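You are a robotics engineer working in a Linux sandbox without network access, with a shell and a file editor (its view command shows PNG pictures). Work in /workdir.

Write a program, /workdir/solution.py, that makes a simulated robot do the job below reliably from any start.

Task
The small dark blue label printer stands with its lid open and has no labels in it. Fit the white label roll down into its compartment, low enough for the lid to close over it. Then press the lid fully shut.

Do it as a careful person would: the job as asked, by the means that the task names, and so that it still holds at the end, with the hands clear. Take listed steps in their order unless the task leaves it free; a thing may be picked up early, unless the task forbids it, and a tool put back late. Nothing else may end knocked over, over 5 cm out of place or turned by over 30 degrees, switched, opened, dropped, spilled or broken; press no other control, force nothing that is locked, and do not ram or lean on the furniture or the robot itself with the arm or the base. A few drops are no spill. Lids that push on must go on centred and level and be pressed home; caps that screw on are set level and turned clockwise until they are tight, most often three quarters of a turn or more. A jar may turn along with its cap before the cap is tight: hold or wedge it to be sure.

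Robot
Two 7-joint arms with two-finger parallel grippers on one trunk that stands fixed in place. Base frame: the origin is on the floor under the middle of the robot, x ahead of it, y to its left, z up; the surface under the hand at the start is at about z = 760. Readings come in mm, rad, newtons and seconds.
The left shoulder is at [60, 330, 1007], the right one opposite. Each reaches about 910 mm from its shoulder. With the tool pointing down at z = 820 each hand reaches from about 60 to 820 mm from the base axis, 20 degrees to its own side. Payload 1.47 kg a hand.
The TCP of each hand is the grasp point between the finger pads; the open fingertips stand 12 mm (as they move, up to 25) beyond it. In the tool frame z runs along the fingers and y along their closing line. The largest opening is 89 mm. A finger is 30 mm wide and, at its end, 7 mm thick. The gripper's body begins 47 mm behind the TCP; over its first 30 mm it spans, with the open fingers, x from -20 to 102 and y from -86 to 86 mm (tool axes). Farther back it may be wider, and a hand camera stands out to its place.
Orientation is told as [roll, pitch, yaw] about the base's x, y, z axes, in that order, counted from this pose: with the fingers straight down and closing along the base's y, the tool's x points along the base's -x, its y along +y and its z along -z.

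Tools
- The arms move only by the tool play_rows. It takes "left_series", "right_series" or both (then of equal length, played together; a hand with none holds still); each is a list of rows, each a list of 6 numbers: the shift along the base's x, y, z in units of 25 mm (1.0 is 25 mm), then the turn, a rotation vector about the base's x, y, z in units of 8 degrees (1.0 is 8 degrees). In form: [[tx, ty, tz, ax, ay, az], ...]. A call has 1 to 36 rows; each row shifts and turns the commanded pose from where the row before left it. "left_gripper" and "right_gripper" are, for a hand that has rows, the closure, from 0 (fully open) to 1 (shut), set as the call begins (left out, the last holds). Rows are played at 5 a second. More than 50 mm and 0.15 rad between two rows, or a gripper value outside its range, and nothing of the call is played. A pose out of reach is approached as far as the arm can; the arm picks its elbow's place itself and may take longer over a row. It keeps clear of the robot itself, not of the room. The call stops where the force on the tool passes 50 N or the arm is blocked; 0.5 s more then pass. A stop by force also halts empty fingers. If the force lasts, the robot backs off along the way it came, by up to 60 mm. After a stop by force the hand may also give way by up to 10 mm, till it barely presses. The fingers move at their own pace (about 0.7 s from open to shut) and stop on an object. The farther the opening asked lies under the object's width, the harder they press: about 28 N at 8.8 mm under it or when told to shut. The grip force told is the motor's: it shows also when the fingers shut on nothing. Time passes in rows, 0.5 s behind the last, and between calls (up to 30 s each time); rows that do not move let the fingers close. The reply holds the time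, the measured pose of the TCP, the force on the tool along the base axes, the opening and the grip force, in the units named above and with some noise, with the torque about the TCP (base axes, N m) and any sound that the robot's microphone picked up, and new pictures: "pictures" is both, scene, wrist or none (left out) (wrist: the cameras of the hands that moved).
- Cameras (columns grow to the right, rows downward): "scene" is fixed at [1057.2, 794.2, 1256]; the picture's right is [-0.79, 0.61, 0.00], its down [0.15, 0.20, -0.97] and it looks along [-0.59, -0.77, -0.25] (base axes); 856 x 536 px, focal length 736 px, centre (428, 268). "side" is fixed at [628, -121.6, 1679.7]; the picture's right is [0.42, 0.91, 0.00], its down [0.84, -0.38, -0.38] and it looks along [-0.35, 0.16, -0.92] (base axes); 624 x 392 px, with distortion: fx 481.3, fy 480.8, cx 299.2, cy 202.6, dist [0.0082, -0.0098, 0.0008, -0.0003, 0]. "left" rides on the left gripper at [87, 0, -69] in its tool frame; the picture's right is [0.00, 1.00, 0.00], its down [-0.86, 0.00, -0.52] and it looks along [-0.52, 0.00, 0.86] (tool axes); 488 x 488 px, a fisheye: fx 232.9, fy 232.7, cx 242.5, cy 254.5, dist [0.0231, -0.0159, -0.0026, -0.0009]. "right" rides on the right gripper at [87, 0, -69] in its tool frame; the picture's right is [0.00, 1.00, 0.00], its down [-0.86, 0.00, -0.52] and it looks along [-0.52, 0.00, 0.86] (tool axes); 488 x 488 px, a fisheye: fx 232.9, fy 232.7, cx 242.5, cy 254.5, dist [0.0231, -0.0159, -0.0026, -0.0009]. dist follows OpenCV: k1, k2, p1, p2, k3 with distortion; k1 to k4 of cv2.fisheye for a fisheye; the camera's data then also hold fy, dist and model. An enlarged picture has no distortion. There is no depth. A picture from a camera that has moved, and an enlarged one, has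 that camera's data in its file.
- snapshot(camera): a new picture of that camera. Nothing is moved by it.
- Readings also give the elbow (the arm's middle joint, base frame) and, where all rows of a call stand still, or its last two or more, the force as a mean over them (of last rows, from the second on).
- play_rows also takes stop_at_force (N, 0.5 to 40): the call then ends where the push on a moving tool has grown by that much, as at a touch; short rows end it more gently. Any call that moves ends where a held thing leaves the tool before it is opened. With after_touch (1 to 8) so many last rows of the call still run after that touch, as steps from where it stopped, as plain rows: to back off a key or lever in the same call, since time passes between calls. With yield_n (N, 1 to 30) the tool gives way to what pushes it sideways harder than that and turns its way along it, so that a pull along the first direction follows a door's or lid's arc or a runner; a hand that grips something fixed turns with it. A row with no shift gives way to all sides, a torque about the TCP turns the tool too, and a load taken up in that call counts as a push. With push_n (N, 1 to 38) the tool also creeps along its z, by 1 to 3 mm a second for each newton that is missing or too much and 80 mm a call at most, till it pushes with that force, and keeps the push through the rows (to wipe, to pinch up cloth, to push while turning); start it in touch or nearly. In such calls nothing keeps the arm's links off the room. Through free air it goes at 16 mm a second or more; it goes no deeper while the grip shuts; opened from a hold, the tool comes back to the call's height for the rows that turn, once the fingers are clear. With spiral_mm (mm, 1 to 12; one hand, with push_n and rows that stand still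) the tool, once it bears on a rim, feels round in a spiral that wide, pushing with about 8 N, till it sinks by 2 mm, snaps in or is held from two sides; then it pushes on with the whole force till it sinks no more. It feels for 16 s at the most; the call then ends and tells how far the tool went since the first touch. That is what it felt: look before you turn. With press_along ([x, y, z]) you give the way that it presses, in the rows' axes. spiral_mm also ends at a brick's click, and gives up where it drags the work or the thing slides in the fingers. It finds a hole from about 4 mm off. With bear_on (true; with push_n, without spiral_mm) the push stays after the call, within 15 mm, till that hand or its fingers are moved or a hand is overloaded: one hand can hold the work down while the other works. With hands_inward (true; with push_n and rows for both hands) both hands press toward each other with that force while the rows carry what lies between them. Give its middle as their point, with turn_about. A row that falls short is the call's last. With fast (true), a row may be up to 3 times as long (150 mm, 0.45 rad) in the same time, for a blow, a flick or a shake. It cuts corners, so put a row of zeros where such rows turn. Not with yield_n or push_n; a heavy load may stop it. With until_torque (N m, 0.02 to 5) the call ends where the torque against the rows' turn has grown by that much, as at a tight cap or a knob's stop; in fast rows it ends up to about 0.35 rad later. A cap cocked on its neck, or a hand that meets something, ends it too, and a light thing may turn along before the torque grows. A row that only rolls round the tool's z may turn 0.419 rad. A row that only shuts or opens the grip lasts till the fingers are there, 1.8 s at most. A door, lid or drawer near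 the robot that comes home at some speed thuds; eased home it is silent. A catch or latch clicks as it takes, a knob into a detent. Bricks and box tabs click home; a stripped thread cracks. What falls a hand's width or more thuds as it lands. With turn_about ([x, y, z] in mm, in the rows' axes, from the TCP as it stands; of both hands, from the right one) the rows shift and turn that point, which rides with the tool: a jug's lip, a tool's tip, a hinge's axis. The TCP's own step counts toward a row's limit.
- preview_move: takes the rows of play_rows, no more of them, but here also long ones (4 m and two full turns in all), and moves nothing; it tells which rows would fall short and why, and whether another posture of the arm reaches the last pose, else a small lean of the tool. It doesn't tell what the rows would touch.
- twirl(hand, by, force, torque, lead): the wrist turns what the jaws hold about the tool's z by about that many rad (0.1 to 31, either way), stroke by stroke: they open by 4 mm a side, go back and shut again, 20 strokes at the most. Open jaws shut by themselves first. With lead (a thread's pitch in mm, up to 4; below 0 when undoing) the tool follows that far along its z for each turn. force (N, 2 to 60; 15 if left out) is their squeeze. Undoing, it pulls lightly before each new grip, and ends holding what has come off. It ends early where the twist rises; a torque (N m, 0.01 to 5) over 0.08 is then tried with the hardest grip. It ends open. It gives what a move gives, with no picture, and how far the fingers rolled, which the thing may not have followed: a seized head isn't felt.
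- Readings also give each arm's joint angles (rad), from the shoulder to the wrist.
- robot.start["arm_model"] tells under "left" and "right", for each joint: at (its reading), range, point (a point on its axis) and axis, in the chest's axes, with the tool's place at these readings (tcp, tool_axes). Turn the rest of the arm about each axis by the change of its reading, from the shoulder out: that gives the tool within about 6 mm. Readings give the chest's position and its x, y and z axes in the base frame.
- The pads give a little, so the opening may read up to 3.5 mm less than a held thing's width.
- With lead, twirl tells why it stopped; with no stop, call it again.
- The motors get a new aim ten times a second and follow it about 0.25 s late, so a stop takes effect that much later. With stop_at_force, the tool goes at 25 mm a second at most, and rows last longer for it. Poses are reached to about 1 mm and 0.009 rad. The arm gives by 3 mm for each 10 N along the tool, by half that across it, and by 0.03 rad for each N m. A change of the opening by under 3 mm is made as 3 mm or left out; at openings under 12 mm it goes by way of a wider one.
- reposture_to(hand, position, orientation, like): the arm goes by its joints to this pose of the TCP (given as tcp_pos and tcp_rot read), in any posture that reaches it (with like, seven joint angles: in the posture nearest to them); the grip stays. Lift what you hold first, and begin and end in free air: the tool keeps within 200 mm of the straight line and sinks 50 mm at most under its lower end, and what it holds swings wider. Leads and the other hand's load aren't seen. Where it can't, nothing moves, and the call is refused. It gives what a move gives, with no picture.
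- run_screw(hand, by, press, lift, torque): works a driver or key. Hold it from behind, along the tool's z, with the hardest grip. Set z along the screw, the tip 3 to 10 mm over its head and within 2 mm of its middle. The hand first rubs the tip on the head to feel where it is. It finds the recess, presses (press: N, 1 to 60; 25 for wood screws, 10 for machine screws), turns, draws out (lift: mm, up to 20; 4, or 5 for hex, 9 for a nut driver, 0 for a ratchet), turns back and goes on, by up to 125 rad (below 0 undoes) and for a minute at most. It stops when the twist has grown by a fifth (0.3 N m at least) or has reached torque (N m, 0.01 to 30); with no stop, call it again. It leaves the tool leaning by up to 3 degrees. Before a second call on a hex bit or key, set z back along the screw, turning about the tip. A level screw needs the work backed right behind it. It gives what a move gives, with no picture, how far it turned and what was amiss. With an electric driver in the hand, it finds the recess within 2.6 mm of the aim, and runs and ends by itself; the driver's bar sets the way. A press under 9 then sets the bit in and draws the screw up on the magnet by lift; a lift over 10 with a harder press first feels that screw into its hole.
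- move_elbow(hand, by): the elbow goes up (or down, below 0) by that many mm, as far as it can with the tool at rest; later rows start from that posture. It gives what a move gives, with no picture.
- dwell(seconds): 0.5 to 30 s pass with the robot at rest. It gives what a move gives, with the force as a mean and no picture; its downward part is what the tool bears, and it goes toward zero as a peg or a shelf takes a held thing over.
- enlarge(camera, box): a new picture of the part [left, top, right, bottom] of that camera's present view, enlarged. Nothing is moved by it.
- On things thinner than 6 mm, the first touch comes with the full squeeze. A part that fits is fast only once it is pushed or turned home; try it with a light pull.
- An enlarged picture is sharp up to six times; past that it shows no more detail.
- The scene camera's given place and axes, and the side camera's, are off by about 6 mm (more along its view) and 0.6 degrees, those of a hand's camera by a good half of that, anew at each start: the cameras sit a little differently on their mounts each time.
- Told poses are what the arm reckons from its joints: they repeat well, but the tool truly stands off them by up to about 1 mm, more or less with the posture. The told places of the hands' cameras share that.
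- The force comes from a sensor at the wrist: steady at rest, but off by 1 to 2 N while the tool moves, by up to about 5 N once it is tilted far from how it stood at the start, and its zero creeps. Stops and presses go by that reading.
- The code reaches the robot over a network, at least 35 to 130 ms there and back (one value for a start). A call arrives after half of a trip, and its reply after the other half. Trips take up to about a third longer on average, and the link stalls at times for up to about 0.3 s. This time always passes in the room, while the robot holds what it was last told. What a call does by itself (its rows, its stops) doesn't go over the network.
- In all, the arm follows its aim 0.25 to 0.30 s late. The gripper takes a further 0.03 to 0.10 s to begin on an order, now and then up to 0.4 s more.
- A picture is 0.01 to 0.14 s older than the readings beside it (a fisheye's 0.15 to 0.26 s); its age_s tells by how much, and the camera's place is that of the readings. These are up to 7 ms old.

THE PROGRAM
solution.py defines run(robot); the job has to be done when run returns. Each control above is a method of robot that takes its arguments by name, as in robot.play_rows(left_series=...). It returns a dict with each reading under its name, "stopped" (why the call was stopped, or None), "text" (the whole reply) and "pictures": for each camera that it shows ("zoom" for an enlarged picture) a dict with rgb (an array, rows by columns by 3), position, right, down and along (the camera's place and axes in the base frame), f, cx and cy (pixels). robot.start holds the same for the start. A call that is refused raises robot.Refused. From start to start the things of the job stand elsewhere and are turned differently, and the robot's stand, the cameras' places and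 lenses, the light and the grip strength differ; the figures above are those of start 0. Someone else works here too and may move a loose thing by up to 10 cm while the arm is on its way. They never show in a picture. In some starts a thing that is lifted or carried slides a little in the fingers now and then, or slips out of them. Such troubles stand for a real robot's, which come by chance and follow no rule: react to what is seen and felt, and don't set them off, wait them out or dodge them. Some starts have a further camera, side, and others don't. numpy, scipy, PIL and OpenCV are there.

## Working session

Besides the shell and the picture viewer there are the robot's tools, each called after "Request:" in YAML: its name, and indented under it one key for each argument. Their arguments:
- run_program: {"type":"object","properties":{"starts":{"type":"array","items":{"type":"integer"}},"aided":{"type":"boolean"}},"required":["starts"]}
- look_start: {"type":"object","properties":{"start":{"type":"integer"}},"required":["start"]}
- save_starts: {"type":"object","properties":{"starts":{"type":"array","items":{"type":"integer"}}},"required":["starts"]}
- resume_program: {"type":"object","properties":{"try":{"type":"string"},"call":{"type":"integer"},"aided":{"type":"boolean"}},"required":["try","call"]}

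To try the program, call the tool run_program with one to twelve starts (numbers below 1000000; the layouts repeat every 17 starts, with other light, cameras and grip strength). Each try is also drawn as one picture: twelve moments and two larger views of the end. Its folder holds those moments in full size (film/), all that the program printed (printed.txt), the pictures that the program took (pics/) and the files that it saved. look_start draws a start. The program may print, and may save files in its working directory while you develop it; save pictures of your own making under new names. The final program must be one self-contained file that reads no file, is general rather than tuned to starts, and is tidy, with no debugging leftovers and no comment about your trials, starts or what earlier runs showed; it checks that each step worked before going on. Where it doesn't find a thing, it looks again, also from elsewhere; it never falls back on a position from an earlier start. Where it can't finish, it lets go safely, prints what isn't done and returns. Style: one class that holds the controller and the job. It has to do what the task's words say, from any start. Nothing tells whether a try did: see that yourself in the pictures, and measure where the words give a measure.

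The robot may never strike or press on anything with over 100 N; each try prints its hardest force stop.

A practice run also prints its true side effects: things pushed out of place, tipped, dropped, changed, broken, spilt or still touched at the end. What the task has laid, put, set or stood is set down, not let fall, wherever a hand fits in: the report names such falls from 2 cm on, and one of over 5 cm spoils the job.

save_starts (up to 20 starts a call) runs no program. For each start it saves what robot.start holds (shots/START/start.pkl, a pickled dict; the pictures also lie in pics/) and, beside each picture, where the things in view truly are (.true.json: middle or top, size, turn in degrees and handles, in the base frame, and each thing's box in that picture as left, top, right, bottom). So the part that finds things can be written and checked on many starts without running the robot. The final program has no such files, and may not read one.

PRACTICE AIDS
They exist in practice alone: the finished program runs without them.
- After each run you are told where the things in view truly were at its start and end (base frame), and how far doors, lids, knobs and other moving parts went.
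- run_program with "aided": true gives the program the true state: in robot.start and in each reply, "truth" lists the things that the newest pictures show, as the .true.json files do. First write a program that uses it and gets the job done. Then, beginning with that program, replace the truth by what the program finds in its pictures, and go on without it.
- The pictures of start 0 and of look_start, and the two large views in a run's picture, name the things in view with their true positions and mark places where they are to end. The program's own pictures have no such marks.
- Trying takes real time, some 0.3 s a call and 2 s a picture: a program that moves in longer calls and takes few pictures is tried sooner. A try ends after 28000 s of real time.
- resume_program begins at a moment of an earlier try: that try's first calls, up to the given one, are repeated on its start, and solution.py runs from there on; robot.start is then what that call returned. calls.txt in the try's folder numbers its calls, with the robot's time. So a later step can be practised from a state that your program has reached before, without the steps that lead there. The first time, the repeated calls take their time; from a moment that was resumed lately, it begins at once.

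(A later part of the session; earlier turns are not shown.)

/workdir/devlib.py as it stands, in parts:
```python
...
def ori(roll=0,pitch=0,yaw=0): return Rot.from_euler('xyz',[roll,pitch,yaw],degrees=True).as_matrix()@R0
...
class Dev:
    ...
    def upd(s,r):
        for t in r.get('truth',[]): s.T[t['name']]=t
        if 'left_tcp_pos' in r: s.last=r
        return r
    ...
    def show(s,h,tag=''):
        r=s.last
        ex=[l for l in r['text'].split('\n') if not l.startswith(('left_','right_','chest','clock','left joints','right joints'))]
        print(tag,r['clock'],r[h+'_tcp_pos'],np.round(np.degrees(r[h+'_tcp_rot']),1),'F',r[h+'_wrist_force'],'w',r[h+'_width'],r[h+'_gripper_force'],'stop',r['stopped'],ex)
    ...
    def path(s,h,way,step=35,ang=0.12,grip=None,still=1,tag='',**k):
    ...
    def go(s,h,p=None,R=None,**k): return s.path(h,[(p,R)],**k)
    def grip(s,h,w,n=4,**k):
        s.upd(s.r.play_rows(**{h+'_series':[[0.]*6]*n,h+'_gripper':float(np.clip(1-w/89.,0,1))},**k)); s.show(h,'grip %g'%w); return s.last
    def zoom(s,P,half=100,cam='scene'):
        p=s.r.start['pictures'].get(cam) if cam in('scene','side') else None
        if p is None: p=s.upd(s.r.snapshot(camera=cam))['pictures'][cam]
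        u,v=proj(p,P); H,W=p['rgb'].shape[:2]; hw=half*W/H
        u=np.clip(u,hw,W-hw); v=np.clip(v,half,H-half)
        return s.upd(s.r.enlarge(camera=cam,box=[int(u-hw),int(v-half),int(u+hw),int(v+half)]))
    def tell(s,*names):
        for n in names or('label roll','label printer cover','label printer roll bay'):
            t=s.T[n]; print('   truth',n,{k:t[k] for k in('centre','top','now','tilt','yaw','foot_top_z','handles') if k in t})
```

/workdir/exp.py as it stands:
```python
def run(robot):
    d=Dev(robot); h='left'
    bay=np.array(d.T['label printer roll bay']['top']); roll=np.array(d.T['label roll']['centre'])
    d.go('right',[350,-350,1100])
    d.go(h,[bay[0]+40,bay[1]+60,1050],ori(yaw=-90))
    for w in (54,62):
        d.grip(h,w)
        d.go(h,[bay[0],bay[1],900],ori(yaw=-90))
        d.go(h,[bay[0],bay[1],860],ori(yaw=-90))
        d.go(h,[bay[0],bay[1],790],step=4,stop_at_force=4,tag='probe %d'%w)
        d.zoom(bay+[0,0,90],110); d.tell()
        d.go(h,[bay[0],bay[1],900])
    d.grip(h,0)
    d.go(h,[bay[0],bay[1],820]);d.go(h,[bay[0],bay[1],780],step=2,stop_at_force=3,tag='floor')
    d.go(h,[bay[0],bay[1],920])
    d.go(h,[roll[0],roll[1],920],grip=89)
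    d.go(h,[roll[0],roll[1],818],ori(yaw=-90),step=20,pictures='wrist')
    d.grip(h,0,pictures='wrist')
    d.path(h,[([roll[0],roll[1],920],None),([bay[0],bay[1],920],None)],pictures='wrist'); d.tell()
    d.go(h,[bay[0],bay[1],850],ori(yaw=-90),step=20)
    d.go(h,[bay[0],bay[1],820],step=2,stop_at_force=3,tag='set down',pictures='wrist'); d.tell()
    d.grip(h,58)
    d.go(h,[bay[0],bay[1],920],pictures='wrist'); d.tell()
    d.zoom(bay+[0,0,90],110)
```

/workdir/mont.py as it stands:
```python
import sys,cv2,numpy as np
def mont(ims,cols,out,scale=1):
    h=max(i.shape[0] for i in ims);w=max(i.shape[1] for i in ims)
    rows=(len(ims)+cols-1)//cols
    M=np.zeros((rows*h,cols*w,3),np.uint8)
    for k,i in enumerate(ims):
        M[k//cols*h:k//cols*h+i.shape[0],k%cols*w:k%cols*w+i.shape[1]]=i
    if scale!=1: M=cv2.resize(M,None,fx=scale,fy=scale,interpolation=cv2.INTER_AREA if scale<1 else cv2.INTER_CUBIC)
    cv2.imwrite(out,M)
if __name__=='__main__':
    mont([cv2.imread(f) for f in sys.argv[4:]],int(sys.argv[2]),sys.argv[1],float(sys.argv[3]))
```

```bash
cd /workdir; cut -c1-330 runs/003_start13/printed.txt; ls runs/003_start13/pics
```

```text
 2.1 [349.3, -350.9, 1099.7] [ 0.2 -0.1  0.1] F [-0.2, -0.1, 0.2] w 88.8 0.0 stop None []
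 5.8 [508.5, 20.8, 1073.2] [  0.   -0.1 -68.9] F [0.2, -0.1, 0.0] w 88.8 0.0 stop None ['left hand out of reach, approached as far as the arm can: row 11 (row 11: joint 7 at its end (1 is at the shoulder); short by 5.0 mm and 0.035 rad)']
grip 54 8.2 [508.9, 19.9, 1072.0] [  0.   -0.1 -68.9] F [0.1, -0.2, 0.0] w 54.1 0.1 stop None []
 9.1 [507.3, 8.9, 1053.5] [  0.   -0.2 -71.2] F [0.3, -0.6, -0.1] w 54.1 0.1 stop None ['left hand out of reach, approached as far as the arm can: row 1 (row 1: joint 1, 7 at its end (1 is at the shoulder); short by 11.0 mm and 0.035 rad)']
 9.9 [506.6, 5.3, 1043.0] [  0.   -0.1 -71.6] F [0.1, -0.2, -0.3] w 54.1 0.0 stop None ['left hand out of reach, approached as far as the arm can: row 1 (row 1: joint 1, 7 at its end (1 is at the shoulder); short by 20.0 mm and 0.035 rad)']
probe 54 21.7 [511.1, -61.0, 852.0] [  0.1  -0.2 -71.6] F [-0.2, -1.1, 0.3] w 54.1 0.0 stop stopped in row 17 (left hand): the force on the tool changed by as much as was asked; the commanded pose now lies on the row's line, as far along as the tool got ["stopped in row 17 (left hand): the force on the tool changed by as much as
   truth label roll {'centre': [695.0, 151.0, 788.0], 'tilt': 0, 'yaw': 2.0, 'foot_top_z': [760.0, 817.0]}
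   truth label printer cover {'centre': [427.0, -80.0, 887.0], 'now': 105.0, 'handles': [[411.0, -80.0, 953.0]]}
   truth label printer roll bay {'top': [513.0, -80.0, 775.0], 'yaw': 90.0}
 23.1 [513.1, -79.4, 900.5] [  0.1  -0.2 -71.6] F [0.1, -0.3, -0.1] w 54.1 0.0 stop None []
grip 62 24.7 [513.1, -79.3, 900.3] [  0.   -0.2 -71.6] F [0.1, 0.0, 0.0] w 62.1 0.1 stop None []
 25.5 [511.8, -78.7, 899.5] [  0.   -0.2 -73.6] F [0.0, -0.2, 0.0] w 62.1 0.0 stop None ['left hand out of reach, approached as far as the arm can: row 1 (row 1: joint 1, 7 at its end (1 is at the shoulder); short by 2.0 mm and 0.07 rad)']
 26.4 [510.7, -79.0, 897.9] [  0.   -0.2 -74.1] F [0.2, 0.0, -0.2] w 62.1 0.1 stop None ['left hand out of reach, approached as far as the arm can: row 1 (row 1: joint 1, 7 at its end (1 is at the shoulder); short by 12.0 mm and 0.087 rad)']
probe 62 30.1 [512.4, -78.5, 842.8] [ -0.1  -0.1 -74.1] F [0.4, -0.1, 0.0] w 62.1 0.2 stop stopped in row 16 (left hand): the force on the tool changed by as much as was asked; the commanded pose now lies on the row's line, as far along as the tool got ["stopped in row 16 (left hand): the force on the tool changed by as much as 
   truth label roll {'centre': [695.0, 151.0, 788.0], 'tilt': 0, 'yaw': 2.0, 'foot_top_z': [760.0, 817.0]}
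   truth label printer cover {'centre': [427.0, -80.0, 887.0], 'now': 105.0, 'handles': [[411.0, -80.0, 953.0]]}
   truth label printer roll bay {'top': [513.0, -80.0, 775.0], 'yaw': 90.0}
 32.3 [511.4, -80.0, 900.2] [  0.2  -0.5 -73.6] F [0.2, 0.1, -0.2] w 62.1 0.0 stop None []
grip 0 34.4 [511.4, -80.0, 900.2] [  0.2  -0.5 -73.6] F [0.1, 0.1, 0.0] w 0.0 22.2 stop None []
 35.8 [514.5, -80.3, 820.3] [  0.2  -0.5 -74.2] F [0.2, -0.1, -0.1] w 0.0 21.9 stop None []
floor 39.0 [513.8, -80.4, 799.6] [  0.2  -0.4 -74.1] F [0.1, -0.2, 0.1] w 0.0 22.2 stop stopped in row 13 (left hand): the force on the tool changed by as much as was asked; the commanded pose now lies on the row's line, as far along as the tool got ["stopped in row 13 (left hand): the force on the tool changed by as much as was
 41.3 [510.4, -79.8, 908.7] [  0.2  -0.6 -73.7] F [0.1, 0.0, 0.0] w 0.0 21.7 stop None ['left hand out of reach, approached as far as the arm can: row 4 (row 4: joint 1, 7 at its end (1 is at the shoulder); short by 11.0 mm and 0.0 rad)']
 42.7 [515.9, -70.7, 909.4] [  0.5  -0.8 -73.3] F [0.1, -0.1, 0.0] w 88.8 0.0 stop None ['left hand out of reach, approached as far as the arm can: row 1 (row 1: joint 1, 7 at its end (1 is at the shoulder); short by 23.0 mm and 0.0 rad)']
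 43.6 [516.9, -68.3, 908.6] [  0.4  -0.9 -73.4] F [0.5, -0.2, 0.1] w 88.8 0.1 stop None ['left hand out of reach, approached as far as the arm can: row 1 (row 1: joint 1, 7 at its end (1 is at the shoulder); short by 17.0 mm and 0.017 rad)']
grip 0 45.6 [517.0, -68.1, 908.4] [  0.4  -0.8 -73.3] F [0.4, -0.2, 0.2] w 0.0 22.6 stop None []
 46.5 [519.0, -65.3, 907.5] [  0.4  -0.8 -72.8] F [-0.1, -0.1, 0.0] w 0.0 22.5 stop None ['left hand out of reach, approached as far as the arm can: row 1 (row 1: joint 1, 7 at its end (1 is at the shoulder); short by 28.0 mm and 0.0 rad)']
   truth label roll {'centre': [695.0, 151.0, 788.0], 'tilt': 0, 'yaw': 2.0, 'foot_top_z': [760.0, 817.0]}
   truth label printer cover {'centre': [427.0, -80.0, 887.0], 'now': 105.0, 'handles': [[411.0, -80.0, 953.0]]}
   truth label printer roll bay {'top': [513.0, -80.0, 775.0], 'yaw': 90.0}
 47.3 [519.0, -65.4, 907.7] [  0.5  -0.8 -72.8] F [0.1, -0.2, -0.3] w 0.0 22.4 stop None ['left hand out of reach, approached as far as the arm can: row 1 (row 1: joint 1, 7 at its end (1 is at the shoulder); short by 20.0 mm and 0.105 rad)']
set down 57.8 [514.7, -78.0, 821.9] [  0.5  -0.8 -72.8] F [0.1, -0.1, 0.1] w 0.0 22.6 stop None []
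   truth label roll {'centre': [695.0, 151.0, 788.0], 'tilt': 0, 'yaw': 2.0, 'foot_top_z': [760.0, 817.0]}
   truth label printer cover {'centre': [427.0, -80.0, 887.0], 'now': 105.0, 'handles': [[411.0, -80.0, 953.0]]}
   truth label printer roll bay {'top': [513.0, -80.0, 775.0], 'yaw': 90.0}
grip 58 59.6 [515.9, -77.3, 821.8] [  0.2  -0.7 -72.6] F [2.8, 0.1, -0.1] w 55.7 0.1 stop None []
 61.1 [511.8, -80.7, 921.2] [  0.5  -0.8 -72.8] F [0.1, 0.0, -0.1] w 57.9 0.1 stop None []
   truth label roll {'centre': [695.0, 151.0, 788.0], 'tilt': 0, 'yaw': 2.0, 'foot_top_z': [760.0, 817.0]}
   truth label printer cover {'centre': [426.0, -80.0, 887.0], 'now': 105.0, 'handles': [[411.0, -80.0, 953.0]]}
   truth label printer roll bay {'top': [512.0, -80.0, 775.0], 'yaw': 90.0}
000_left.json
000_left.png
000_right.json
000_right.png
000_scene.json
000_scene.png
000_side.json
000_side.png
010_zoom.json
010_zoom.png
018_zoom.json
018_zoom.png
027_left.json
027_left.png
028_left.json
028_left.png
029_left.json
029_left.png
034_left.json
034_left.png
036_left.json
036_left.png
038_zoom.json
038_zoom.png
```

View /workdir/runs/003_start13/film.png

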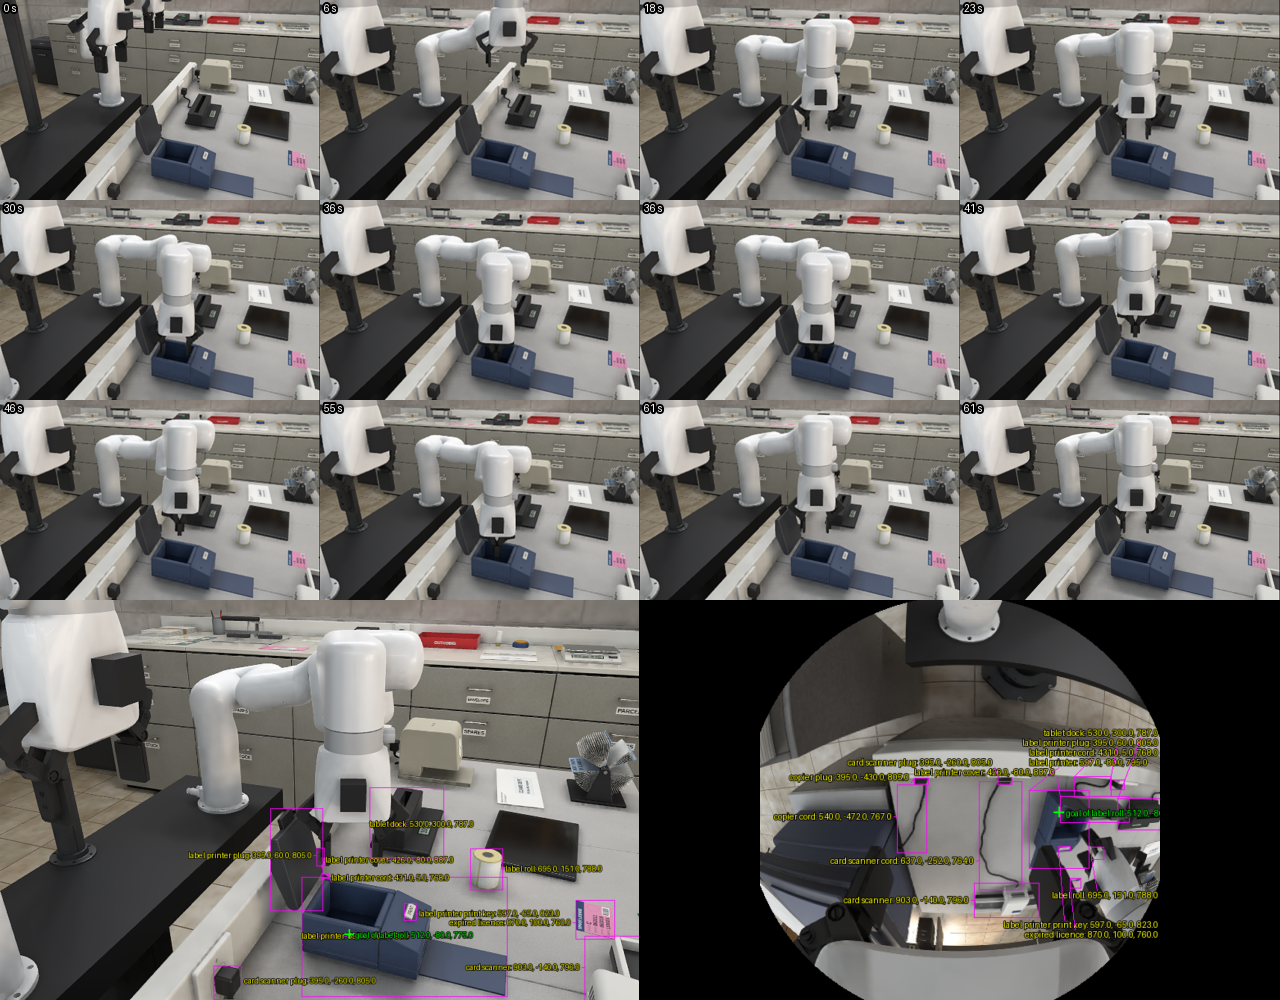

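```bash
cd /workdir; sed -i 's/yaw=-90/yaw=90/g' exp.py; sed -i "s/        print(tag,r\['clock'\].*/        print(tag,r['clock'],r[h+'_tcp_pos'],np.round(np.degrees(r[h+'_tcp_rot']),1),'F',r[h+'_wrist_force'],'w',r[h+'_width'],r[h+'_gripper_force'],'|',[e[:110] for e in ex])/" devlib.py
python3 - <<'E'
s=open('/workdir/exp.py').read()
s+='''    d.grip(h,0)
    # push the lid over from behind
    piv=np.array(d.T['label printer cover']['pivot'])
    d.path(h,[([bay[0],bay[1],1010],None),([piv[0]-75,bay[1],1010],None),([piv[0]-75,bay[1],960],None)],tag='behind')
    d.zoom(bay+[-30,0,110],130)
    for x in range(-60,61,15):
        d.go(h,[piv[0]+x,bay[1],960],step=5,still=2,stop_at_force=15,pictures='scene'); d.tell('label printer cover','label printer roll bay')
'''
open('/workdir/exp.py','w').write(s)
E
cat devlib.py exp.py > solution.py
```

```text
(no output)
```

Request:
run_program:
  starts: [13]
  aided: true

```text
start 13: the program ran to its end; ended at 69 s after 39 calls; force stops 0; side effects: none; picture: runs/004_start13/film.png
truly, at the start (base frame, mm): label roll middle [695.0, 151.0, 788.0], turned 2.0 degrees; label printer roll bay top [513.0, -80.0, 775.0], turned 90.0 degrees; label printer cover middle [427.0, -80.0, 887.0], turned to 105.0 degrees (shut 0.0, open 105.0); card scanner plug middle [395.0, -260.0, 805.0], turned 90.0 degrees; label printer plug middle [395.0, 60.0, 805.0], turned 90.0 degrees; label printer middle [598.0, -80.0, 795.0], turned 90.0 degrees; label printer print key middle [598.0, -65.0, 823.0], slid to -0.0 (shut 0.0, open 2.0); label printer cord middle [431.0, 5.0, 768.0]; copier plug middle [395.0, -430.0, 805.0], turned 90.0 degrees; tablet dock middle [530.0, 300.0, 787.0], turned 90.0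 degrees; tablet dock contact pins middle [510.0, 300.0, 774.0], slid to -0.0 (shut 0.0, open 3.0); tablet dock plug middle [395.0, 430.0, 805.0], turned 90.0 degrees; card scanner cord middle [637.0, -252.0, 764.0]
truly, at the end (base frame, mm): label roll middle [512.0, -80.0, 803.0], turned 3.0 degrees; label printer roll bay top [512.0, -80.0, 775.0], turned 90.0 degrees; label printer cover middle [480.0, -80.0, 886.0], turned to 52.5 degrees (shut 0.0, open 105.0); label printer print key middle [597.0, -65.0, 823.0], slid to -0.0 (shut 0.0, open 2.0); label printer middle [597.0, -80.0, 795.0], turned 90.0 degrees; label printer cord middle [431.0, 5.0, 768.0]; label printer plug middle [395.0, 60.0, 805.0], turned 90.0 degrees; card scanner plug middle [395.0, -260.0, 805.0], turned 90.0 degrees; card scanner cord middle [637.0, -252.0, 764.0]; copier plug middle [395.0, -430.0, 805.0], turned 90.0 degrees; copier cord middle [540.0, -472.0, 767.0]; tablet dock middle [530.0, 300.0, 787.0], turned 90.0 degrees; tablet dock contact pins middle [510.0, 300.0, 774.0], slid to -0.0 (shut 0.0, open 3.0); banded bundle of forms middle [150.0, -720.0, 992.0], turned 90.0 degrees; card scanner middle [903.0, -140.0, 796.0], turned 90.0 degrees; expired licence middle [870.0, 100.0, 760.0], turned 85.0 degrees
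truly, parts that move: label printer cover turns from 0 (shut) to 105 (open) degrees: 105 at the start, 52.5 to 105 on the way, 52.5 at the end; label printer print key slides from 0 (shut) to 2 (open) mm: -0 at the start, -0 to -0 on the way, -0 at the end; tablet dock contact pins slides from 0 (shut) to 3 (open) mm: -0 at the start, -0 to -0 on the way, -0 at the end; card scanner scan key slides from 0 (shut) to 2 (open) mm: -0 at the start, -0 to -0 on the way, -0 at the end
 52.8 [375.9, -79.8, 959.8] [-0.1  0.1 89.9] F [0.1, 0.2, 0.0] w 0.0 22.6 | []
 54.7 [391.5, -80.0, 960.5] [-0.2  0.1 89.9] F [0.0, -0.2, -0.2] w 0.0 22.6 | []
   truth label printer cover {'centre': [426.0, -80.0, 887.0], 'now': 105.0, 'handles': [[411.0, -80.0, 953.0]]}
   truth label printer roll bay {'top': [512.0, -80.0, 775.0], 'yaw': 90.0}
 56.4 [406.1, -80.2, 959.6] [-0.2  0.1 90. ] F [-0.2, 0.0, -0.1] w 0.0 22.6 | []
   truth label printer cover {'centre': [432.0, -80.0, 890.0], 'now': 99.3, 'handles': [[423.0, -80.0, 956.0]]}
   truth label printer roll bay {'top': [512.0, -80.0, 775.0], 'yaw': 90.0}
 58.1 [421.1, -79.4, 960.0] [-0.2  0.1 89.9] F [0.2, 0.1, 0.0] w 0.0 23.1 | []
   truth label printer cover {'centre': [439.0, -80.0, 892.0], 'now': 92.1, 'handles': [[438.0, -80.0, 959.0]]}
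   truth label printer roll bay {'top': [512.0, -80.0, 775.0], 'yaw': 90.0}
 59.7 [436.1, -80.5, 960.1] [-0.2  0.1 89.9] F [-0.2, -0.1, -0.3] w 0.0 22.1 | []
   truth label printer cover {'centre': [447.0, -80.0, 893.0], 'now': 84.3, 'handles': [[456.0, -80.0, 959.0]]}
   truth label printer roll bay {'top': [512.0, -80.0, 775.0], 'yaw': 90.0}
 61.4 [450.9, -79.3, 959.8] [-0.2  0.1 89.9] F [0.0, -0.2, -0.3] w 0.0 22.3 | []
   truth label printer cover {'centre': [455.0, -80.0, 893.0], 'now': 76.7, 'handles': [[473.0, -80.0, 957.0]]}
   truth label printer roll bay {'top': [512.0, -80.0, 775.0], 'yaw': 90.0}
 63.3 [466.3, -80.2, 960.1] [-0.2  0.1 89.9] F [-0.1, -0.1, -0.2] w 0.0 22.4 | []
   truth label printer cover {'centre': [463.0, -80.0, 892.0], 'now': 69.8, 'handles': [[487.0, -80.0, 954.0]]}
   truth label printer roll bay {'top': [512.0, -80.0, 775.0], 'yaw': 90.0}
 65.0 [480.9, -80.0, 960.5] [-0.2  0.1 89.9] F [-0.2, -0.1, -0.2] w 0.0 22.9 | []
   truth label printer cover {'centre': [469.0, -80.0, 890.0], 'now': 63.9, 'handles': [[500.0, -80.0, 950.0]]}
   truth label printer roll bay {'top': [512.0, -80.0, 775.0], 'yaw': 90.0}
 66.8 [496.1, -80.0, 959.8] [-0.2  0.1 89.9] F [0.1, 0.0, -0.1] w 0.0 22.9 | []
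   truth label printer cover {'centre': [475.0, -80.0, 888.0], 'now': 57.6, 'handles': [[512.0, -80.0, 943.0]]}
   truth label printer roll bay {'top': [512.0, -80.0, 775.0], 'yaw': 90.0}
 68.5 [511.5, -80.3, 959.9] [-0.2  0.1 89.9] F [0.0, -0.2, 0.5] w 0.0 22.2 | []
   truth label printer cover {'centre': [480.0, -80.0, 886.0], 'now': 52.5, 'handles': [[522.0, -80.0, 938.0]]}
   truth label printer roll bay {'top': [512.0, -80.0, 775.0], 'yaw': 90.0}
```

```bash
cd /workdir; head -38 runs/004_start13/printed.txt| cut -c1-230 | grep -v "printer cover"; ls runs/004_start13/pics | grep png | tr '\n' ' '; tail -3 runs/004_start13/calls.txt; cd runs/004_start13/pics; python3 /workdir/mont.py /workdir/tmp/a.png 2 1 *zoom.png
```

```text
 2.1 [349.5, -351.0, 1099.9] [ 0.2 -0.1  0.1] F [-0.4, -0.1, 0.3] w 88.8 0.0 | []
 5.9 [553.1, -20.6, 1049.9] [ 0.   0.3 89.8] F [0.3, 0.0, -0.1] w 88.8 0.0 | []
grip 54 7.5 [553.1, -20.6, 1049.7] [ 0.   0.2 89.8] F [0.2, 0.0, -0.1] w 54.1 0.1 | []
 9.4 [513.1, -80.1, 900.6] [-0.2 -0.1 90.3] F [0.1, 0.1, 0.1] w 54.1 0.0 | []
 10.6 [512.9, -79.8, 860.3] [ 0.3 -0.2 89.8] F [-0.1, 0.0, -0.2] w 54.1 0.1 | []
probe 54 13.3 [515.1, -79.7, 827.4] [ 0.5 -0.2 89.8] F [2.9, -0.2, -0.4] w 53.6 0.1 | ['stopped in row 10 (left hand): the force on the tool changed by as much as was asked; the commanded pose now l']
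   truth label roll {'centre': [695.0, 151.0, 788.0], 'tilt': 0, 'yaw': 2.0, 'foot_top_z': [760.0, 817.0]}
   truth label printer roll bay {'top': [513.0, -80.0, 775.0], 'yaw': 90.0}
 15.1 [510.9, -80.4, 900.5] [ 0.2 -0.1 89.8] F [0.0, 0.1, -0.1] w 54.1 0.0 | []
grip 62 16.7 [510.8, -80.3, 900.6] [ 0.2 -0.1 89.8] F [-0.1, 0.0, -0.1] w 62.1 0.0 | []
 17.8 [513.4, -80.0, 899.8] [ 0.2 -0.1 89.8] F [0.1, 0.0, 0.2] w 62.1 0.0 | []
 19.0 [513.2, -79.8, 860.5] [-0.3  0.1 90.3] F [0.1, -0.4, 0.0] w 62.1 0.0 | []
probe 62 20.8 [513.5, -79.8, 844.3] [-0.2  0.  90.3] F [0.7, 0.0, -0.2] w 61.6 0.1 | ['stopped in row 6 (left hand): the force on the tool changed by as much as was asked; the commanded pose now li']
   truth label roll {'centre': [695.0, 151.0, 788.0], 'tilt': 0, 'yaw': 2.0, 'foot_top_z': [760.0, 817.0]}
   truth label printer roll bay {'top': [513.0, -80.0, 775.0], 'yaw': 90.0}
 22.2 [512.5, -79.9, 900.7] [-0.3  0.1 90.3] F [0.2, -0.2, -0.1] w 62.1 0.1 | []
grip 0 24.0 [512.5, -79.9, 900.7] [-0.3  0.1 90.3] F [0.1, -0.1, 0.1] w 0.0 21.5 | []
 25.5 [513.2, -80.2, 820.3] [-0.2  0.  90.3] F [0.1, -0.1, 0.1] w 0.0 22.4 | []
floor 28.6 [513.8, -79.9, 799.3] [-0.2  0.  90.3] F [0.2, -0.3, 0.3] w 0.0 22.7 | ['stopped in row 13 (left hand): the force on the tool changed by as much as was asked; the commanded pose now l']
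 30.3 [513.0, -80.3, 920.4] [-0.3  0.1 90.3] F [0.2, -0.1, 0.1] w 0.0 22.1 | []
 33.1 [694.3, 150.8, 920.0] [ 0.1  0.1 90.4] F [0.1, -0.1, 0.0] w 88.8 0.1 | []
 35.1 [694.4, 151.2, 817.9] [-0.3 -0.1 89.8] F [0.2, 0.0, -0.2] w 88.8 0.2 | []
grip 0 37.0 [694.5, 151.2, 818.2] [-0.3 -0.1 89.8] F [0.0, -0.2, -0.1] w 48.0 27.6 | []
 40.2 [513.8, -80.5, 919.4] [-0.3 -0.1 89.8] F [0.0, 0.0, -0.9] w 48.0 27.8 | []
   truth label roll {'centre': [514.0, -80.0, 890.0], 'tilt': 0, 'yaw': 2.0, 'foot_top_z': [861.0, 918.0]}
   truth label printer roll bay {'top': [513.0, -80.0, 775.0], 'yaw': 90.0}
 41.9 [513.3, -79.7, 850.8] [-0.3  0.2 90.3] F [0.2, -0.1, -0.8] w 48.0 27.5 | []
set down 44.9 [513.1, -80.5, 833.2] [-0.3  0.2 90.3] F [0.0, -0.2, 0.1] w 48.0 28.0 | ['stopped in row 12 (left hand): the force on the tool changed by as much as was asked; the commanded pose now l']
   truth label roll {'centre': [513.0, -80.0, 804.0], 'tilt': 0, 'yaw': 3.0, 'foot_top_z': [775.0, 832.0]}
   truth label printer roll bay {'top': [513.0, -80.0, 775.0], 'yaw': 90.0}
grip 58 46.5 [514.3, -79.4, 833.5] [ 0.   0.  90.1] F [3.7, -1.3, -0.9] w 57.3 0.1 | []
 48.1 [511.6, -81.0, 919.8] [-0.2  0.1 89.9] F [0.1, -0.1, -0.1] w 57.6 0.0 | []
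   truth label roll {'centre': [512.0, -80.0, 803.0], 'tilt': 0, 'yaw': 3.0, 'foot_top_z': [775.0, 832.0]}
000_left.png 000_right.png 000_scene.png 000_side.png 009_zoom.png 016_zoom.png 025_left.png 026_left.png 028_left.png 030_left.png 033_left.png 034_zoom.png 038_zoom.png 039_scene.png 040_scene.png 041_scene.png 042_scene.png 043_scene.png 044_scene.png 045_scene.png 046_scene.png 047_scene.png 37 65.0 s play_rows
38 66.8 s play_rows
39 68.5 s play_rows
```

View /workdir/tmp/a.png

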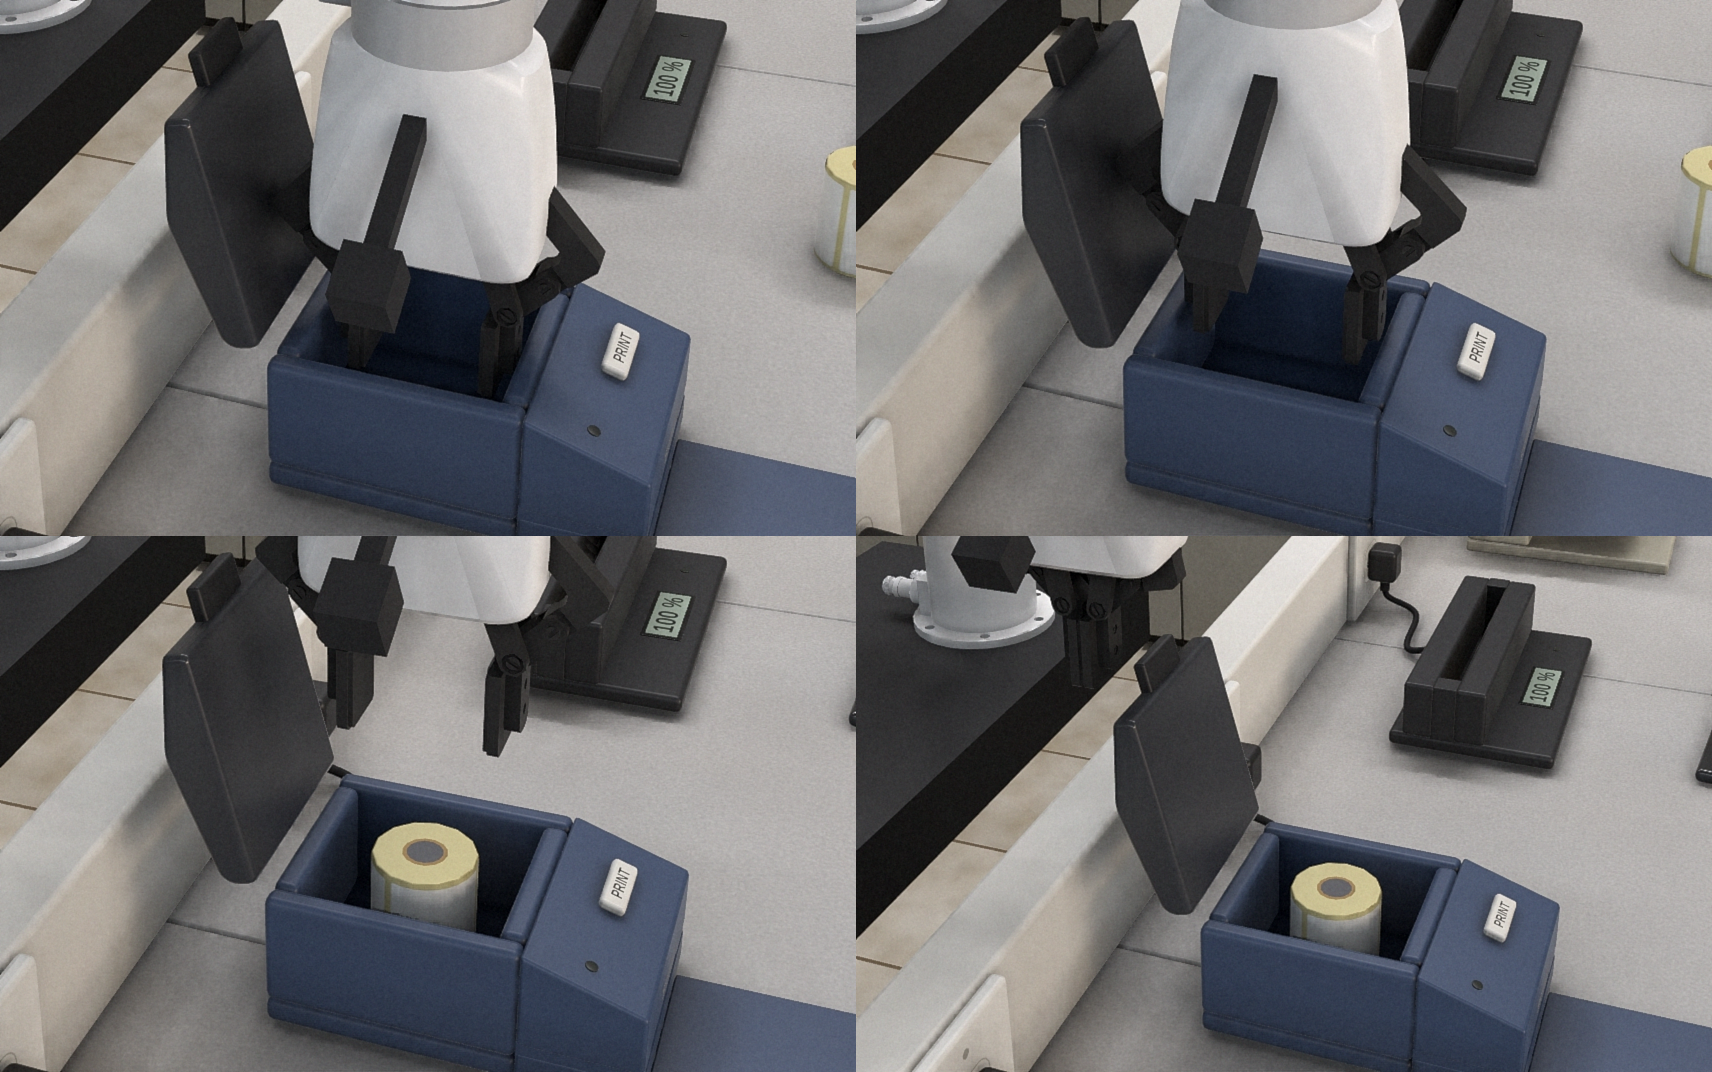

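```bash
cd /workdir; cat > exp.py <<'E'
def run(robot):
    d=Dev(robot); h='left'
    bay=np.array([512,-80,775.])
    for p in ([525,945],[535,930],[542,915],[548,900],[550,885],[550,875],[550,865]):
        d.go(h,[p[0],-80,p[1]],step=4,still=2,stop_at_force=10,pictures='scene'); d.tell('label printer cover','label printer roll bay')
    d.zoom(bay+[0,0,60],70)
    for f in (5,15,30):
        d.upd(robot.play_rows(left_series=[[0]*6]*8,push_n=f,bear_on=True,pictures='scene')); d.show(h,'push %d'%f); d.tell()
    d.zoom(bay+[0,0,60],70)
    d.go(h,[550,-80,950],pictures='scene'); d.tell()
    d.zoom(bay+[0,0,60],70)
E
cat devlib.py exp.py > solution.py
```

```text
(no output)
```

Request:
resume_program:
  try: "004_start13"
  call: 39
  aided: true

```text
start 13: the program ran to its end; ended at 91 s after 14 calls; force stops 0; side effects: none; picture: runs/005_start13/film.png
truly, at the start (base frame, mm): label roll middle [695.0, 151.0, 788.0], turned 2.0 degrees; label printer roll bay top [513.0, -80.0, 775.0], turned 90.0 degrees; label printer cover middle [427.0, -80.0, 887.0], turned to 105.0 degrees (shut 0.0, open 105.0); card scanner plug middle [395.0, -260.0, 805.0], turned 90.0 degrees; label printer plug middle [395.0, 60.0, 805.0], turned 90.0 degrees; label printer middle [598.0, -80.0, 795.0], turned 90.0 degrees; label printer print key middle [598.0, -65.0, 823.0], slid to -0.0 (shut 0.0, open 2.0); label printer cord middle [431.0, 5.0, 768.0]; copier plug middle [395.0, -430.0, 805.0], turned 90.0 degrees; tablet dock middle [530.0, 300.0, 787.0], turned 90.0 degrees; tablet dock contact pins middle [510.0, 300.0, 774.0], slid to -0.0 (shut 0.0, open 3.0); tablet dock plug middle [395.0, 430.0, 805.0], turned 90.0 degrees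; card scanner cord middle [637.0, -252.0, 764.0]
truly, at the end (base frame, mm): label roll middle [512.0, -80.0, 803.0], turned 3.0 degrees; label printer roll bay top [512.0, -80.0, 775.0], turned 90.0 degrees; label printer cover middle [511.0, -80.0, 844.0], turned to 2.6 degrees (shut 0.0, open 105.0); label printer print key middle [597.0, -65.0, 823.0], slid to -0.0 (shut 0.0, open 2.0); label printer middle [597.0, -80.0, 795.0], turned 90.0 degrees; label printer cord middle [431.0, 5.0, 768.0]; label printer plug middle [395.0, 60.0, 805.0], turned 90.0 degrees; card scanner cord middle [637.0, -252.0, 764.0]; card scanner plug middle [395.0, -260.0, 805.0], turned 90.0 degrees; copier plug middle [395.0, -430.0, 805.0], turned 90.0 degrees; card scanner middle [903.0, -140.0, 796.0], turned 90.0 degrees; copier cord middle [540.0, -472.0, 767.0]; tablet dock middle [530.0, 300.0, 787.0], turned 90.0 degrees; expired licence middle [870.0, 100.0, 760.0], turned 85.0 degrees; tablet dock contact pins middle [510.0, 300.0, 774.0], slid to -0.0 (shut 0.0, open 3.0); banded bundle of forms middle [150.0, -720.0, 992.0], turned 90.0 degrees
truly, parts that move: label printer cover turns from 0 (shut) to 105 (open) degrees: 105 at the start, 0.3 to 105 on the way, 2.6 at the end; label printer print key slides from 0 (shut) to 2 (open) mm: -0 at the start, -0 to -0 on the way, -0 at the end; tablet dock contact pins slides from 0 (shut) to 3 (open) mm: -0 at the start, -0 to -0 on the way, -0 at the end; card scanner scan key slides from 0 (shut) to 2 (open) mm: -0 at the start, -0 to -0 on the way, -0 at the end
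 roll bay {'top': [512.0, -80.0, 775.0], 'yaw': 90.0}
 78.7 [550.0, -80.7, 885.2] [-0.2  0.1 89.9] F [0.0, 0.1, -0.2] w 0.0 22.5 | []
   truth label printer cover {'centre': [510.0, -80.0, 849.0], 'now': 6.6, 'handles': [[576.0, -80.0, 855.0]]}
   truth label printer roll bay {'top': [512.0, -80.0, 775.0], 'yaw': 90.0}
 80.3 [550.4, -80.7, 877.8] [-0.3  0.3 89.9] F [0.0, -0.6, 3.8] w 0.0 22.7 | []
   truth label printer cover {'centre': [511.0, -80.0, 844.0], 'now': 2.3, 'handles': [[578.0, -80.0, 845.0]]}
   truth label printer roll bay {'top': [512.0, -80.0, 775.0], 'yaw': 90.0}
 81.9 [551.4, -80.6, 876.4] [-0.5  0.4 89.9] F [0.2, 0.6, 0.9] w 0.0 22.6 | ['heard: click', 'stopped in row 5 (left hand): the force on the tool changed by as much as was asked; the commanded pose now li']
   truth label printer cover {'centre': [511.0, -80.0, 843.0], 'now': 1.3, 'handles': [[578.0, -80.0, 843.0]]}
   truth label printer roll bay {'top': [512.0, -80.0, 775.0], 'yaw': 90.0}
push 5 84.3 [552.1, -81.2, 877.1] [-0.6  0.5 89.9] F [-1.0, 1.5, 4.7] w 0.0 22.6 | []
   truth label roll {'centre': [512.0, -80.0, 803.0], 'tilt': 0, 'yaw': 3.0, 'foot_top_z': [775.0, 832.0]}
   truth label printer cover {'centre': [511.0, -80.0, 844.0], 'now': 2.2, 'handles': [[578.0, -80.0, 845.0]]}
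   truth label printer roll bay {'top': [512.0, -80.0, 775.0], 'yaw': 90.0}
push 15 86.6 [552.7, -81.6, 873.9] [-0.8  0.6 89.9] F [-2.6, 2.9, 15.0] w 0.0 22.0 | []
   truth label roll {'centre': [512.0, -80.0, 803.0], 'tilt': 0, 'yaw': 3.0, 'foot_top_z': [775.0, 832.0]}
   truth label printer cover {'centre': [511.0, -80.0, 842.0], 'now': 0.5, 'handles': [[578.0, -80.0, 841.0]]}
   truth label printer roll bay {'top': [512.0, -80.0, 775.0], 'yaw': 90.0}
push 30 88.8 [555.1, -82.7, 872.7] [-1.4  0.8 90. ] F [-5.2, 5.1, 30.0] w 0.0 23.3 | []
   truth label roll {'centre': [512.0, -80.0, 803.0], 'tilt': 0, 'yaw': 3.0, 'foot_top_z': [775.0, 832.0]}
   truth label printer cover {'centre': [511.0, -80.0, 842.0], 'now': 0.3, 'handles': [[578.0, -80.0, 841.0]]}
   truth label printer roll bay {'top': [512.0, -80.0, 775.0], 'yaw': 90.0}
 90.4 [546.1, -78.4, 927.6] [-0.8  0.5 90. ] F [0.1, 0.1, -0.1] w 0.0 23.0 | []
   truth label roll {'centre': [512.0, -80.0, 803.0], 'tilt': 0, 'yaw': 3.0, 'foot_top_z': [775.0, 832.0]}
   truth label printer cover {'centre': [511.0, -80.0, 844.0], 'now': 2.6, 'handles': [[578.0, -80.0, 846.0]]}
   truth label printer roll bay {'top': [512.0, -80.0, 775.0], 'yaw': 90.0}
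```

```bash
cd /workdir; cat > exp.py <<'E'
def run(robot):
    d=Dev(robot); h='left'
    bay=np.array(d.T['label printer roll bay']['top']); roll=np.array(d.T['label roll']['centre'])
    d.go('right',[350,-350,1100])
    d.go(h,[bay[0]+40,bay[1]+60,1050],ori(yaw=90))
    d.go(h,[bay[0]+10,bay[1],950],ori(yaw=180))
    for w in (66,62,58,54,51,48,44,38):
        d.grip(h,w)
        d.go(h,[bay[0]+8,bay[1],862],ori(yaw=180),still=2)
        d.go(h,[bay[0]+8,bay[1],795],ori(yaw=180),step=2,stop_at_force=3,tag='probe %d'%w)
        d.go(h,[bay[0]+8,bay[1],865])
    d.grip(h,54)
    d.go(h,[bay[0]+100,bay[1]-200,900],ori(yaw=90))
    d.zoom([bay[0]+100,bay[1]-200,940],90); d.tell()
E
cat devlib.py exp.py > solution.py
```

```text
(no output)
```

Request:
run_program:
  starts: [13]
  aided: true

```text
start 13: the program ran to its end; ended at 88 s after 38 calls; force stops 0; side effects: none; picture: runs/006_start13/film.png
truly, at the start (base frame, mm): label roll middle [695.0, 151.0, 788.0], turned 2.0 degrees; label printer roll bay top [513.0, -80.0, 775.0], turned 90.0 degrees; label printer cover middle [427.0, -80.0, 887.0], turned to 105.0 degrees (shut 0.0, open 105.0); card scanner plug middle [395.0, -260.0, 805.0], turned 90.0 degrees; label printer plug middle [395.0, 60.0, 805.0], turned 90.0 degrees; label printer middle [598.0, -80.0, 795.0], turned 90.0 degrees; label printer print key middle [598.0, -65.0, 823.0], slid to -0.0 (shut 0.0, open 2.0); label printer cord middle [431.0, 5.0, 768.0]; copier plug middle [395.0, -430.0, 805.0], turned 90.0 degrees; tablet dock middle [530.0, 300.0, 787.0], turned 90.0 degrees; tablet dock contact pins middle [510.0, 300.0, 774.0], slid to -0.0 (shut 0.0, open 3.0); tablet dock plug middle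 [395.0, 430.0, 805.0], turned 90.0 degrees; card scanner cord middle [637.0, -252.0, 764.0]
truly, at the end (base frame, mm): label roll middle [695.0, 151.0, 788.0], turned 2.0 degrees; label printer roll bay top [513.0, -80.0, 775.0], turned 90.0 degrees; label printer cover middle [427.0, -80.0, 887.0], turned to 105.0 degrees (shut 0.0, open 105.0); label printer print key middle [598.0, -65.0, 823.0], slid to -0.0 (shut 0.0, open 2.0); label printer middle [598.0, -80.0, 795.0], turned 90.0 degrees; card scanner cord middle [637.0, -252.0, 764.0]; card scanner plug middle [395.0, -260.0, 805.0], turned 90.0 degrees; label printer cord middle [431.0, 5.0, 768.0]; label printer plug middle [395.0, 60.0, 805.0], turned 90.0 degrees; copier plug middle [395.0, -430.0, 805.0], turned 90.0 degrees; copier cord middle [540.0, -472.0, 767.0]; card scanner middle [903.0, -140.0, 796.0], turned 90.0 degrees; expired licence middle [870.0, 100.0, 760.0], turned 85.0 degrees; banded bundle of forms middle [150.0, -720.0, 992.0], turned 90.0 degrees
truly, parts that move: label printer cover turns from 0 (shut) to 105 (open) degrees: 105 at the start, 105 to 105 on the way, 105 at the end; label printer print key slides from 0 (shut) to 2 (open) mm: -0 at the start, -0 to -0 on the way, -0 at the end; tablet dock contact pins slides from 0 (shut) to 3 (open) mm: -0 at the start, -0 to -0 on the way, -0 at the end; card scanner scan key slides from 0 (shut) to 2 (open) mm: -0 at the start, -0 to -0 on the way, -0 at the end
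21.5, -80.4, 861.2] [ -0.2   0.  179.9] F [0.2, -0.1, -0.1] w 50.9 0.1 | []
probe 51 49.9 [522.1, -80.3, 809.1] [  0.5  -0.3 180. ] F [-0.3, 0.2, 0.6] w 50.9 0.0 | ['stopped in row 30 (left hand): the force on the tool changed by as much as was asked; the commanded pose now l']
 51.2 [520.7, -80.0, 865.0] [  0.5  -0.3 180. ] F [0.0, -0.3, -0.1] w 50.9 0.1 | []
grip 48 52.6 [520.7, -79.8, 864.8] [  0.5  -0.3 180. ] F [0.1, -0.1, -0.2] w 48.0 0.0 | []
 53.9 [520.8, -80.2, 861.8] [ -0.2   0.  180. ] F [0.0, -0.1, 0.1] w 48.0 0.1 | []
probe 48 60.4 [520.5, -79.8, 808.3] [-1.0e-01  0.0e+00  1.8e+02] F [-0.9, 0.7, 0.6] w 48.0 0.0 | ['stopped in row 29 (left hand): the force on the tool changed by as much as was asked; the commanded pose now l']
 61.6 [520.8, -80.2, 865.0] [ 0.000e+00  1.000e-01 -1.799e+02] F [0.0, -0.2, -0.2] w 48.0 0.0 | []
grip 44 63.0 [520.8, -80.1, 864.9] [ 0.000e+00  1.000e-01 -1.799e+02] F [0.0, 0.0, 0.1] w 44.0 0.0 | []
 64.3 [521.0, -80.3, 862.5] [ 0.000e+00  1.000e-01 -1.799e+02] F [0.3, -0.2, 0.0] w 44.0 0.0 | []
probe 44 70.8 [521.6, -80.4, 807.3] [ 1.000e-01  1.000e-01 -1.799e+02] F [-0.1, 0.3, 0.3] w 44.0 0.0 | ['stopped in row 30 (left hand): the force on the tool changed by as much as was asked; the commanded pose now l']
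 72.1 [520.3, -80.4, 864.8] [ 0.000e+00  1.000e-01 -1.799e+02] F [0.3, -0.2, -0.1] w 44.0 0.1 | []
grip 38 73.7 [520.3, -80.3, 864.7] [ 0.000e+00  1.000e-01 -1.799e+02] F [0.3, -0.1, -0.1] w 38.1 0.0 | []
 75.0 [521.5, -79.8, 862.3] [ 0.000e+00  1.000e-01 -1.799e+02] F [0.2, -0.1, 0.1] w 38.1 0.2 | []
probe 38 81.9 [521.6, -80.0, 804.5] [ 1.000e-01  1.000e-01 -1.799e+02] F [-0.1, 0.5, 0.4] w 38.1 0.0 | ['stopped in row 32 (left hand): the force on the tool changed by as much as was asked; the commanded pose now l']
 83.1 [520.7, -79.9, 864.5] [ 0.000e+00  1.000e-01 -1.799e+02] F [0.1, -0.1, -0.2] w 38.1 0.0 | []
grip 54 84.8 [520.6, -79.7, 865.0] [ 0.000e+00  1.000e-01 -1.799e+02] F [0.4, 0.2, -0.2] w 54.1 0.0 | []
 87.6 [564.0, -173.7, 881.6] [-1.000e-01 -1.000e-01  1.375e+02] F [0.1, 0.2, -0.1] w 54.1 0.1 | ['left hand out of reach, approached as far as the arm can: row 7 (row 7: the arm is stretched; short by 7.0 mm ']
   truth label roll {'centre': [695.0, 151.0, 788.0], 'tilt': 0, 'yaw': 2.0, 'foot_top_z': [760.0, 817.0]}
   truth label printer cover {'centre': [427.0, -80.0, 887.0], 'now': 105.0, 'handles': [[411.0, -80.0, 953.0]]}
   truth label printer roll bay {'top': [513.0, -80.0, 775.0], 'yaw': 90.0}
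```

```bash
cd /workdir; grep -E "probe|truth" runs/006_start13/printed.txt | cut -c1-150; ls runs/006_start13/pics
```

```text
probe 66 15.8 [521.1, -80.2, 841.8] [   0.    0. -180.] F [-0.1, -0.3, 0.7] w 65.9 0.3 | ['stopped in row 13 (left hand): the force on the tool change
probe 62 22.5 [521.0, -80.6, 842.9] [   0.    0. -180.] F [0.5, 0.0, 0.7] w 62.1 0.1 | ['stopped in row 12 (left hand): the force on the tool changed 
probe 58 29.2 [521.1, -80.2, 843.8] [-1.000e-01 -1.000e-01  1.799e+02] F [0.3, 0.0, 0.3] w 57.9 0.0 | ['stopped in row 12 (left hand): the force on th
probe 54 39.3 [521.6, -80.2, 810.3] [4.000e-01 1.000e-01 1.799e+02] F [-0.5, 0.4, 0.7] w 54.1 0.0 | ['stopped in row 28 (left hand): the force on the 
probe 51 49.9 [522.1, -80.3, 809.1] [  0.5  -0.3 180. ] F [-0.3, 0.2, 0.6] w 50.9 0.0 | ['stopped in row 30 (left hand): the force on the tool changed
probe 48 60.4 [520.5, -79.8, 808.3] [-1.0e-01  0.0e+00  1.8e+02] F [-0.9, 0.7, 0.6] w 48.0 0.0 | ['stopped in row 29 (left hand): the force on the too
probe 44 70.8 [521.6, -80.4, 807.3] [ 1.000e-01  1.000e-01 -1.799e+02] F [-0.1, 0.3, 0.3] w 44.0 0.0 | ['stopped in row 30 (left hand): the force on t
probe 38 81.9 [521.6, -80.0, 804.5] [ 1.000e-01  1.000e-01 -1.799e+02] F [-0.1, 0.5, 0.4] w 38.1 0.0 | ['stopped in row 32 (left hand): the force on t
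   truth label roll {'centre': [695.0, 151.0, 788.0], 'tilt': 0, 'yaw': 2.0, 'foot_top_z': [760.0, 817.0]}
   truth label printer cover {'centre': [427.0, -80.0, 887.0], 'now': 105.0, 'handles': [[411.0, -80.0, 953.0]]}
   truth label printer roll bay {'top': [513.0, -80.0, 775.0], 'yaw': 90.0}
000_left.json
000_left.png
000_right.json
000_right.png
000_scene.json
000_scene.png
000_side.json
000_side.png
049_zoom.json
049_zoom.png
```

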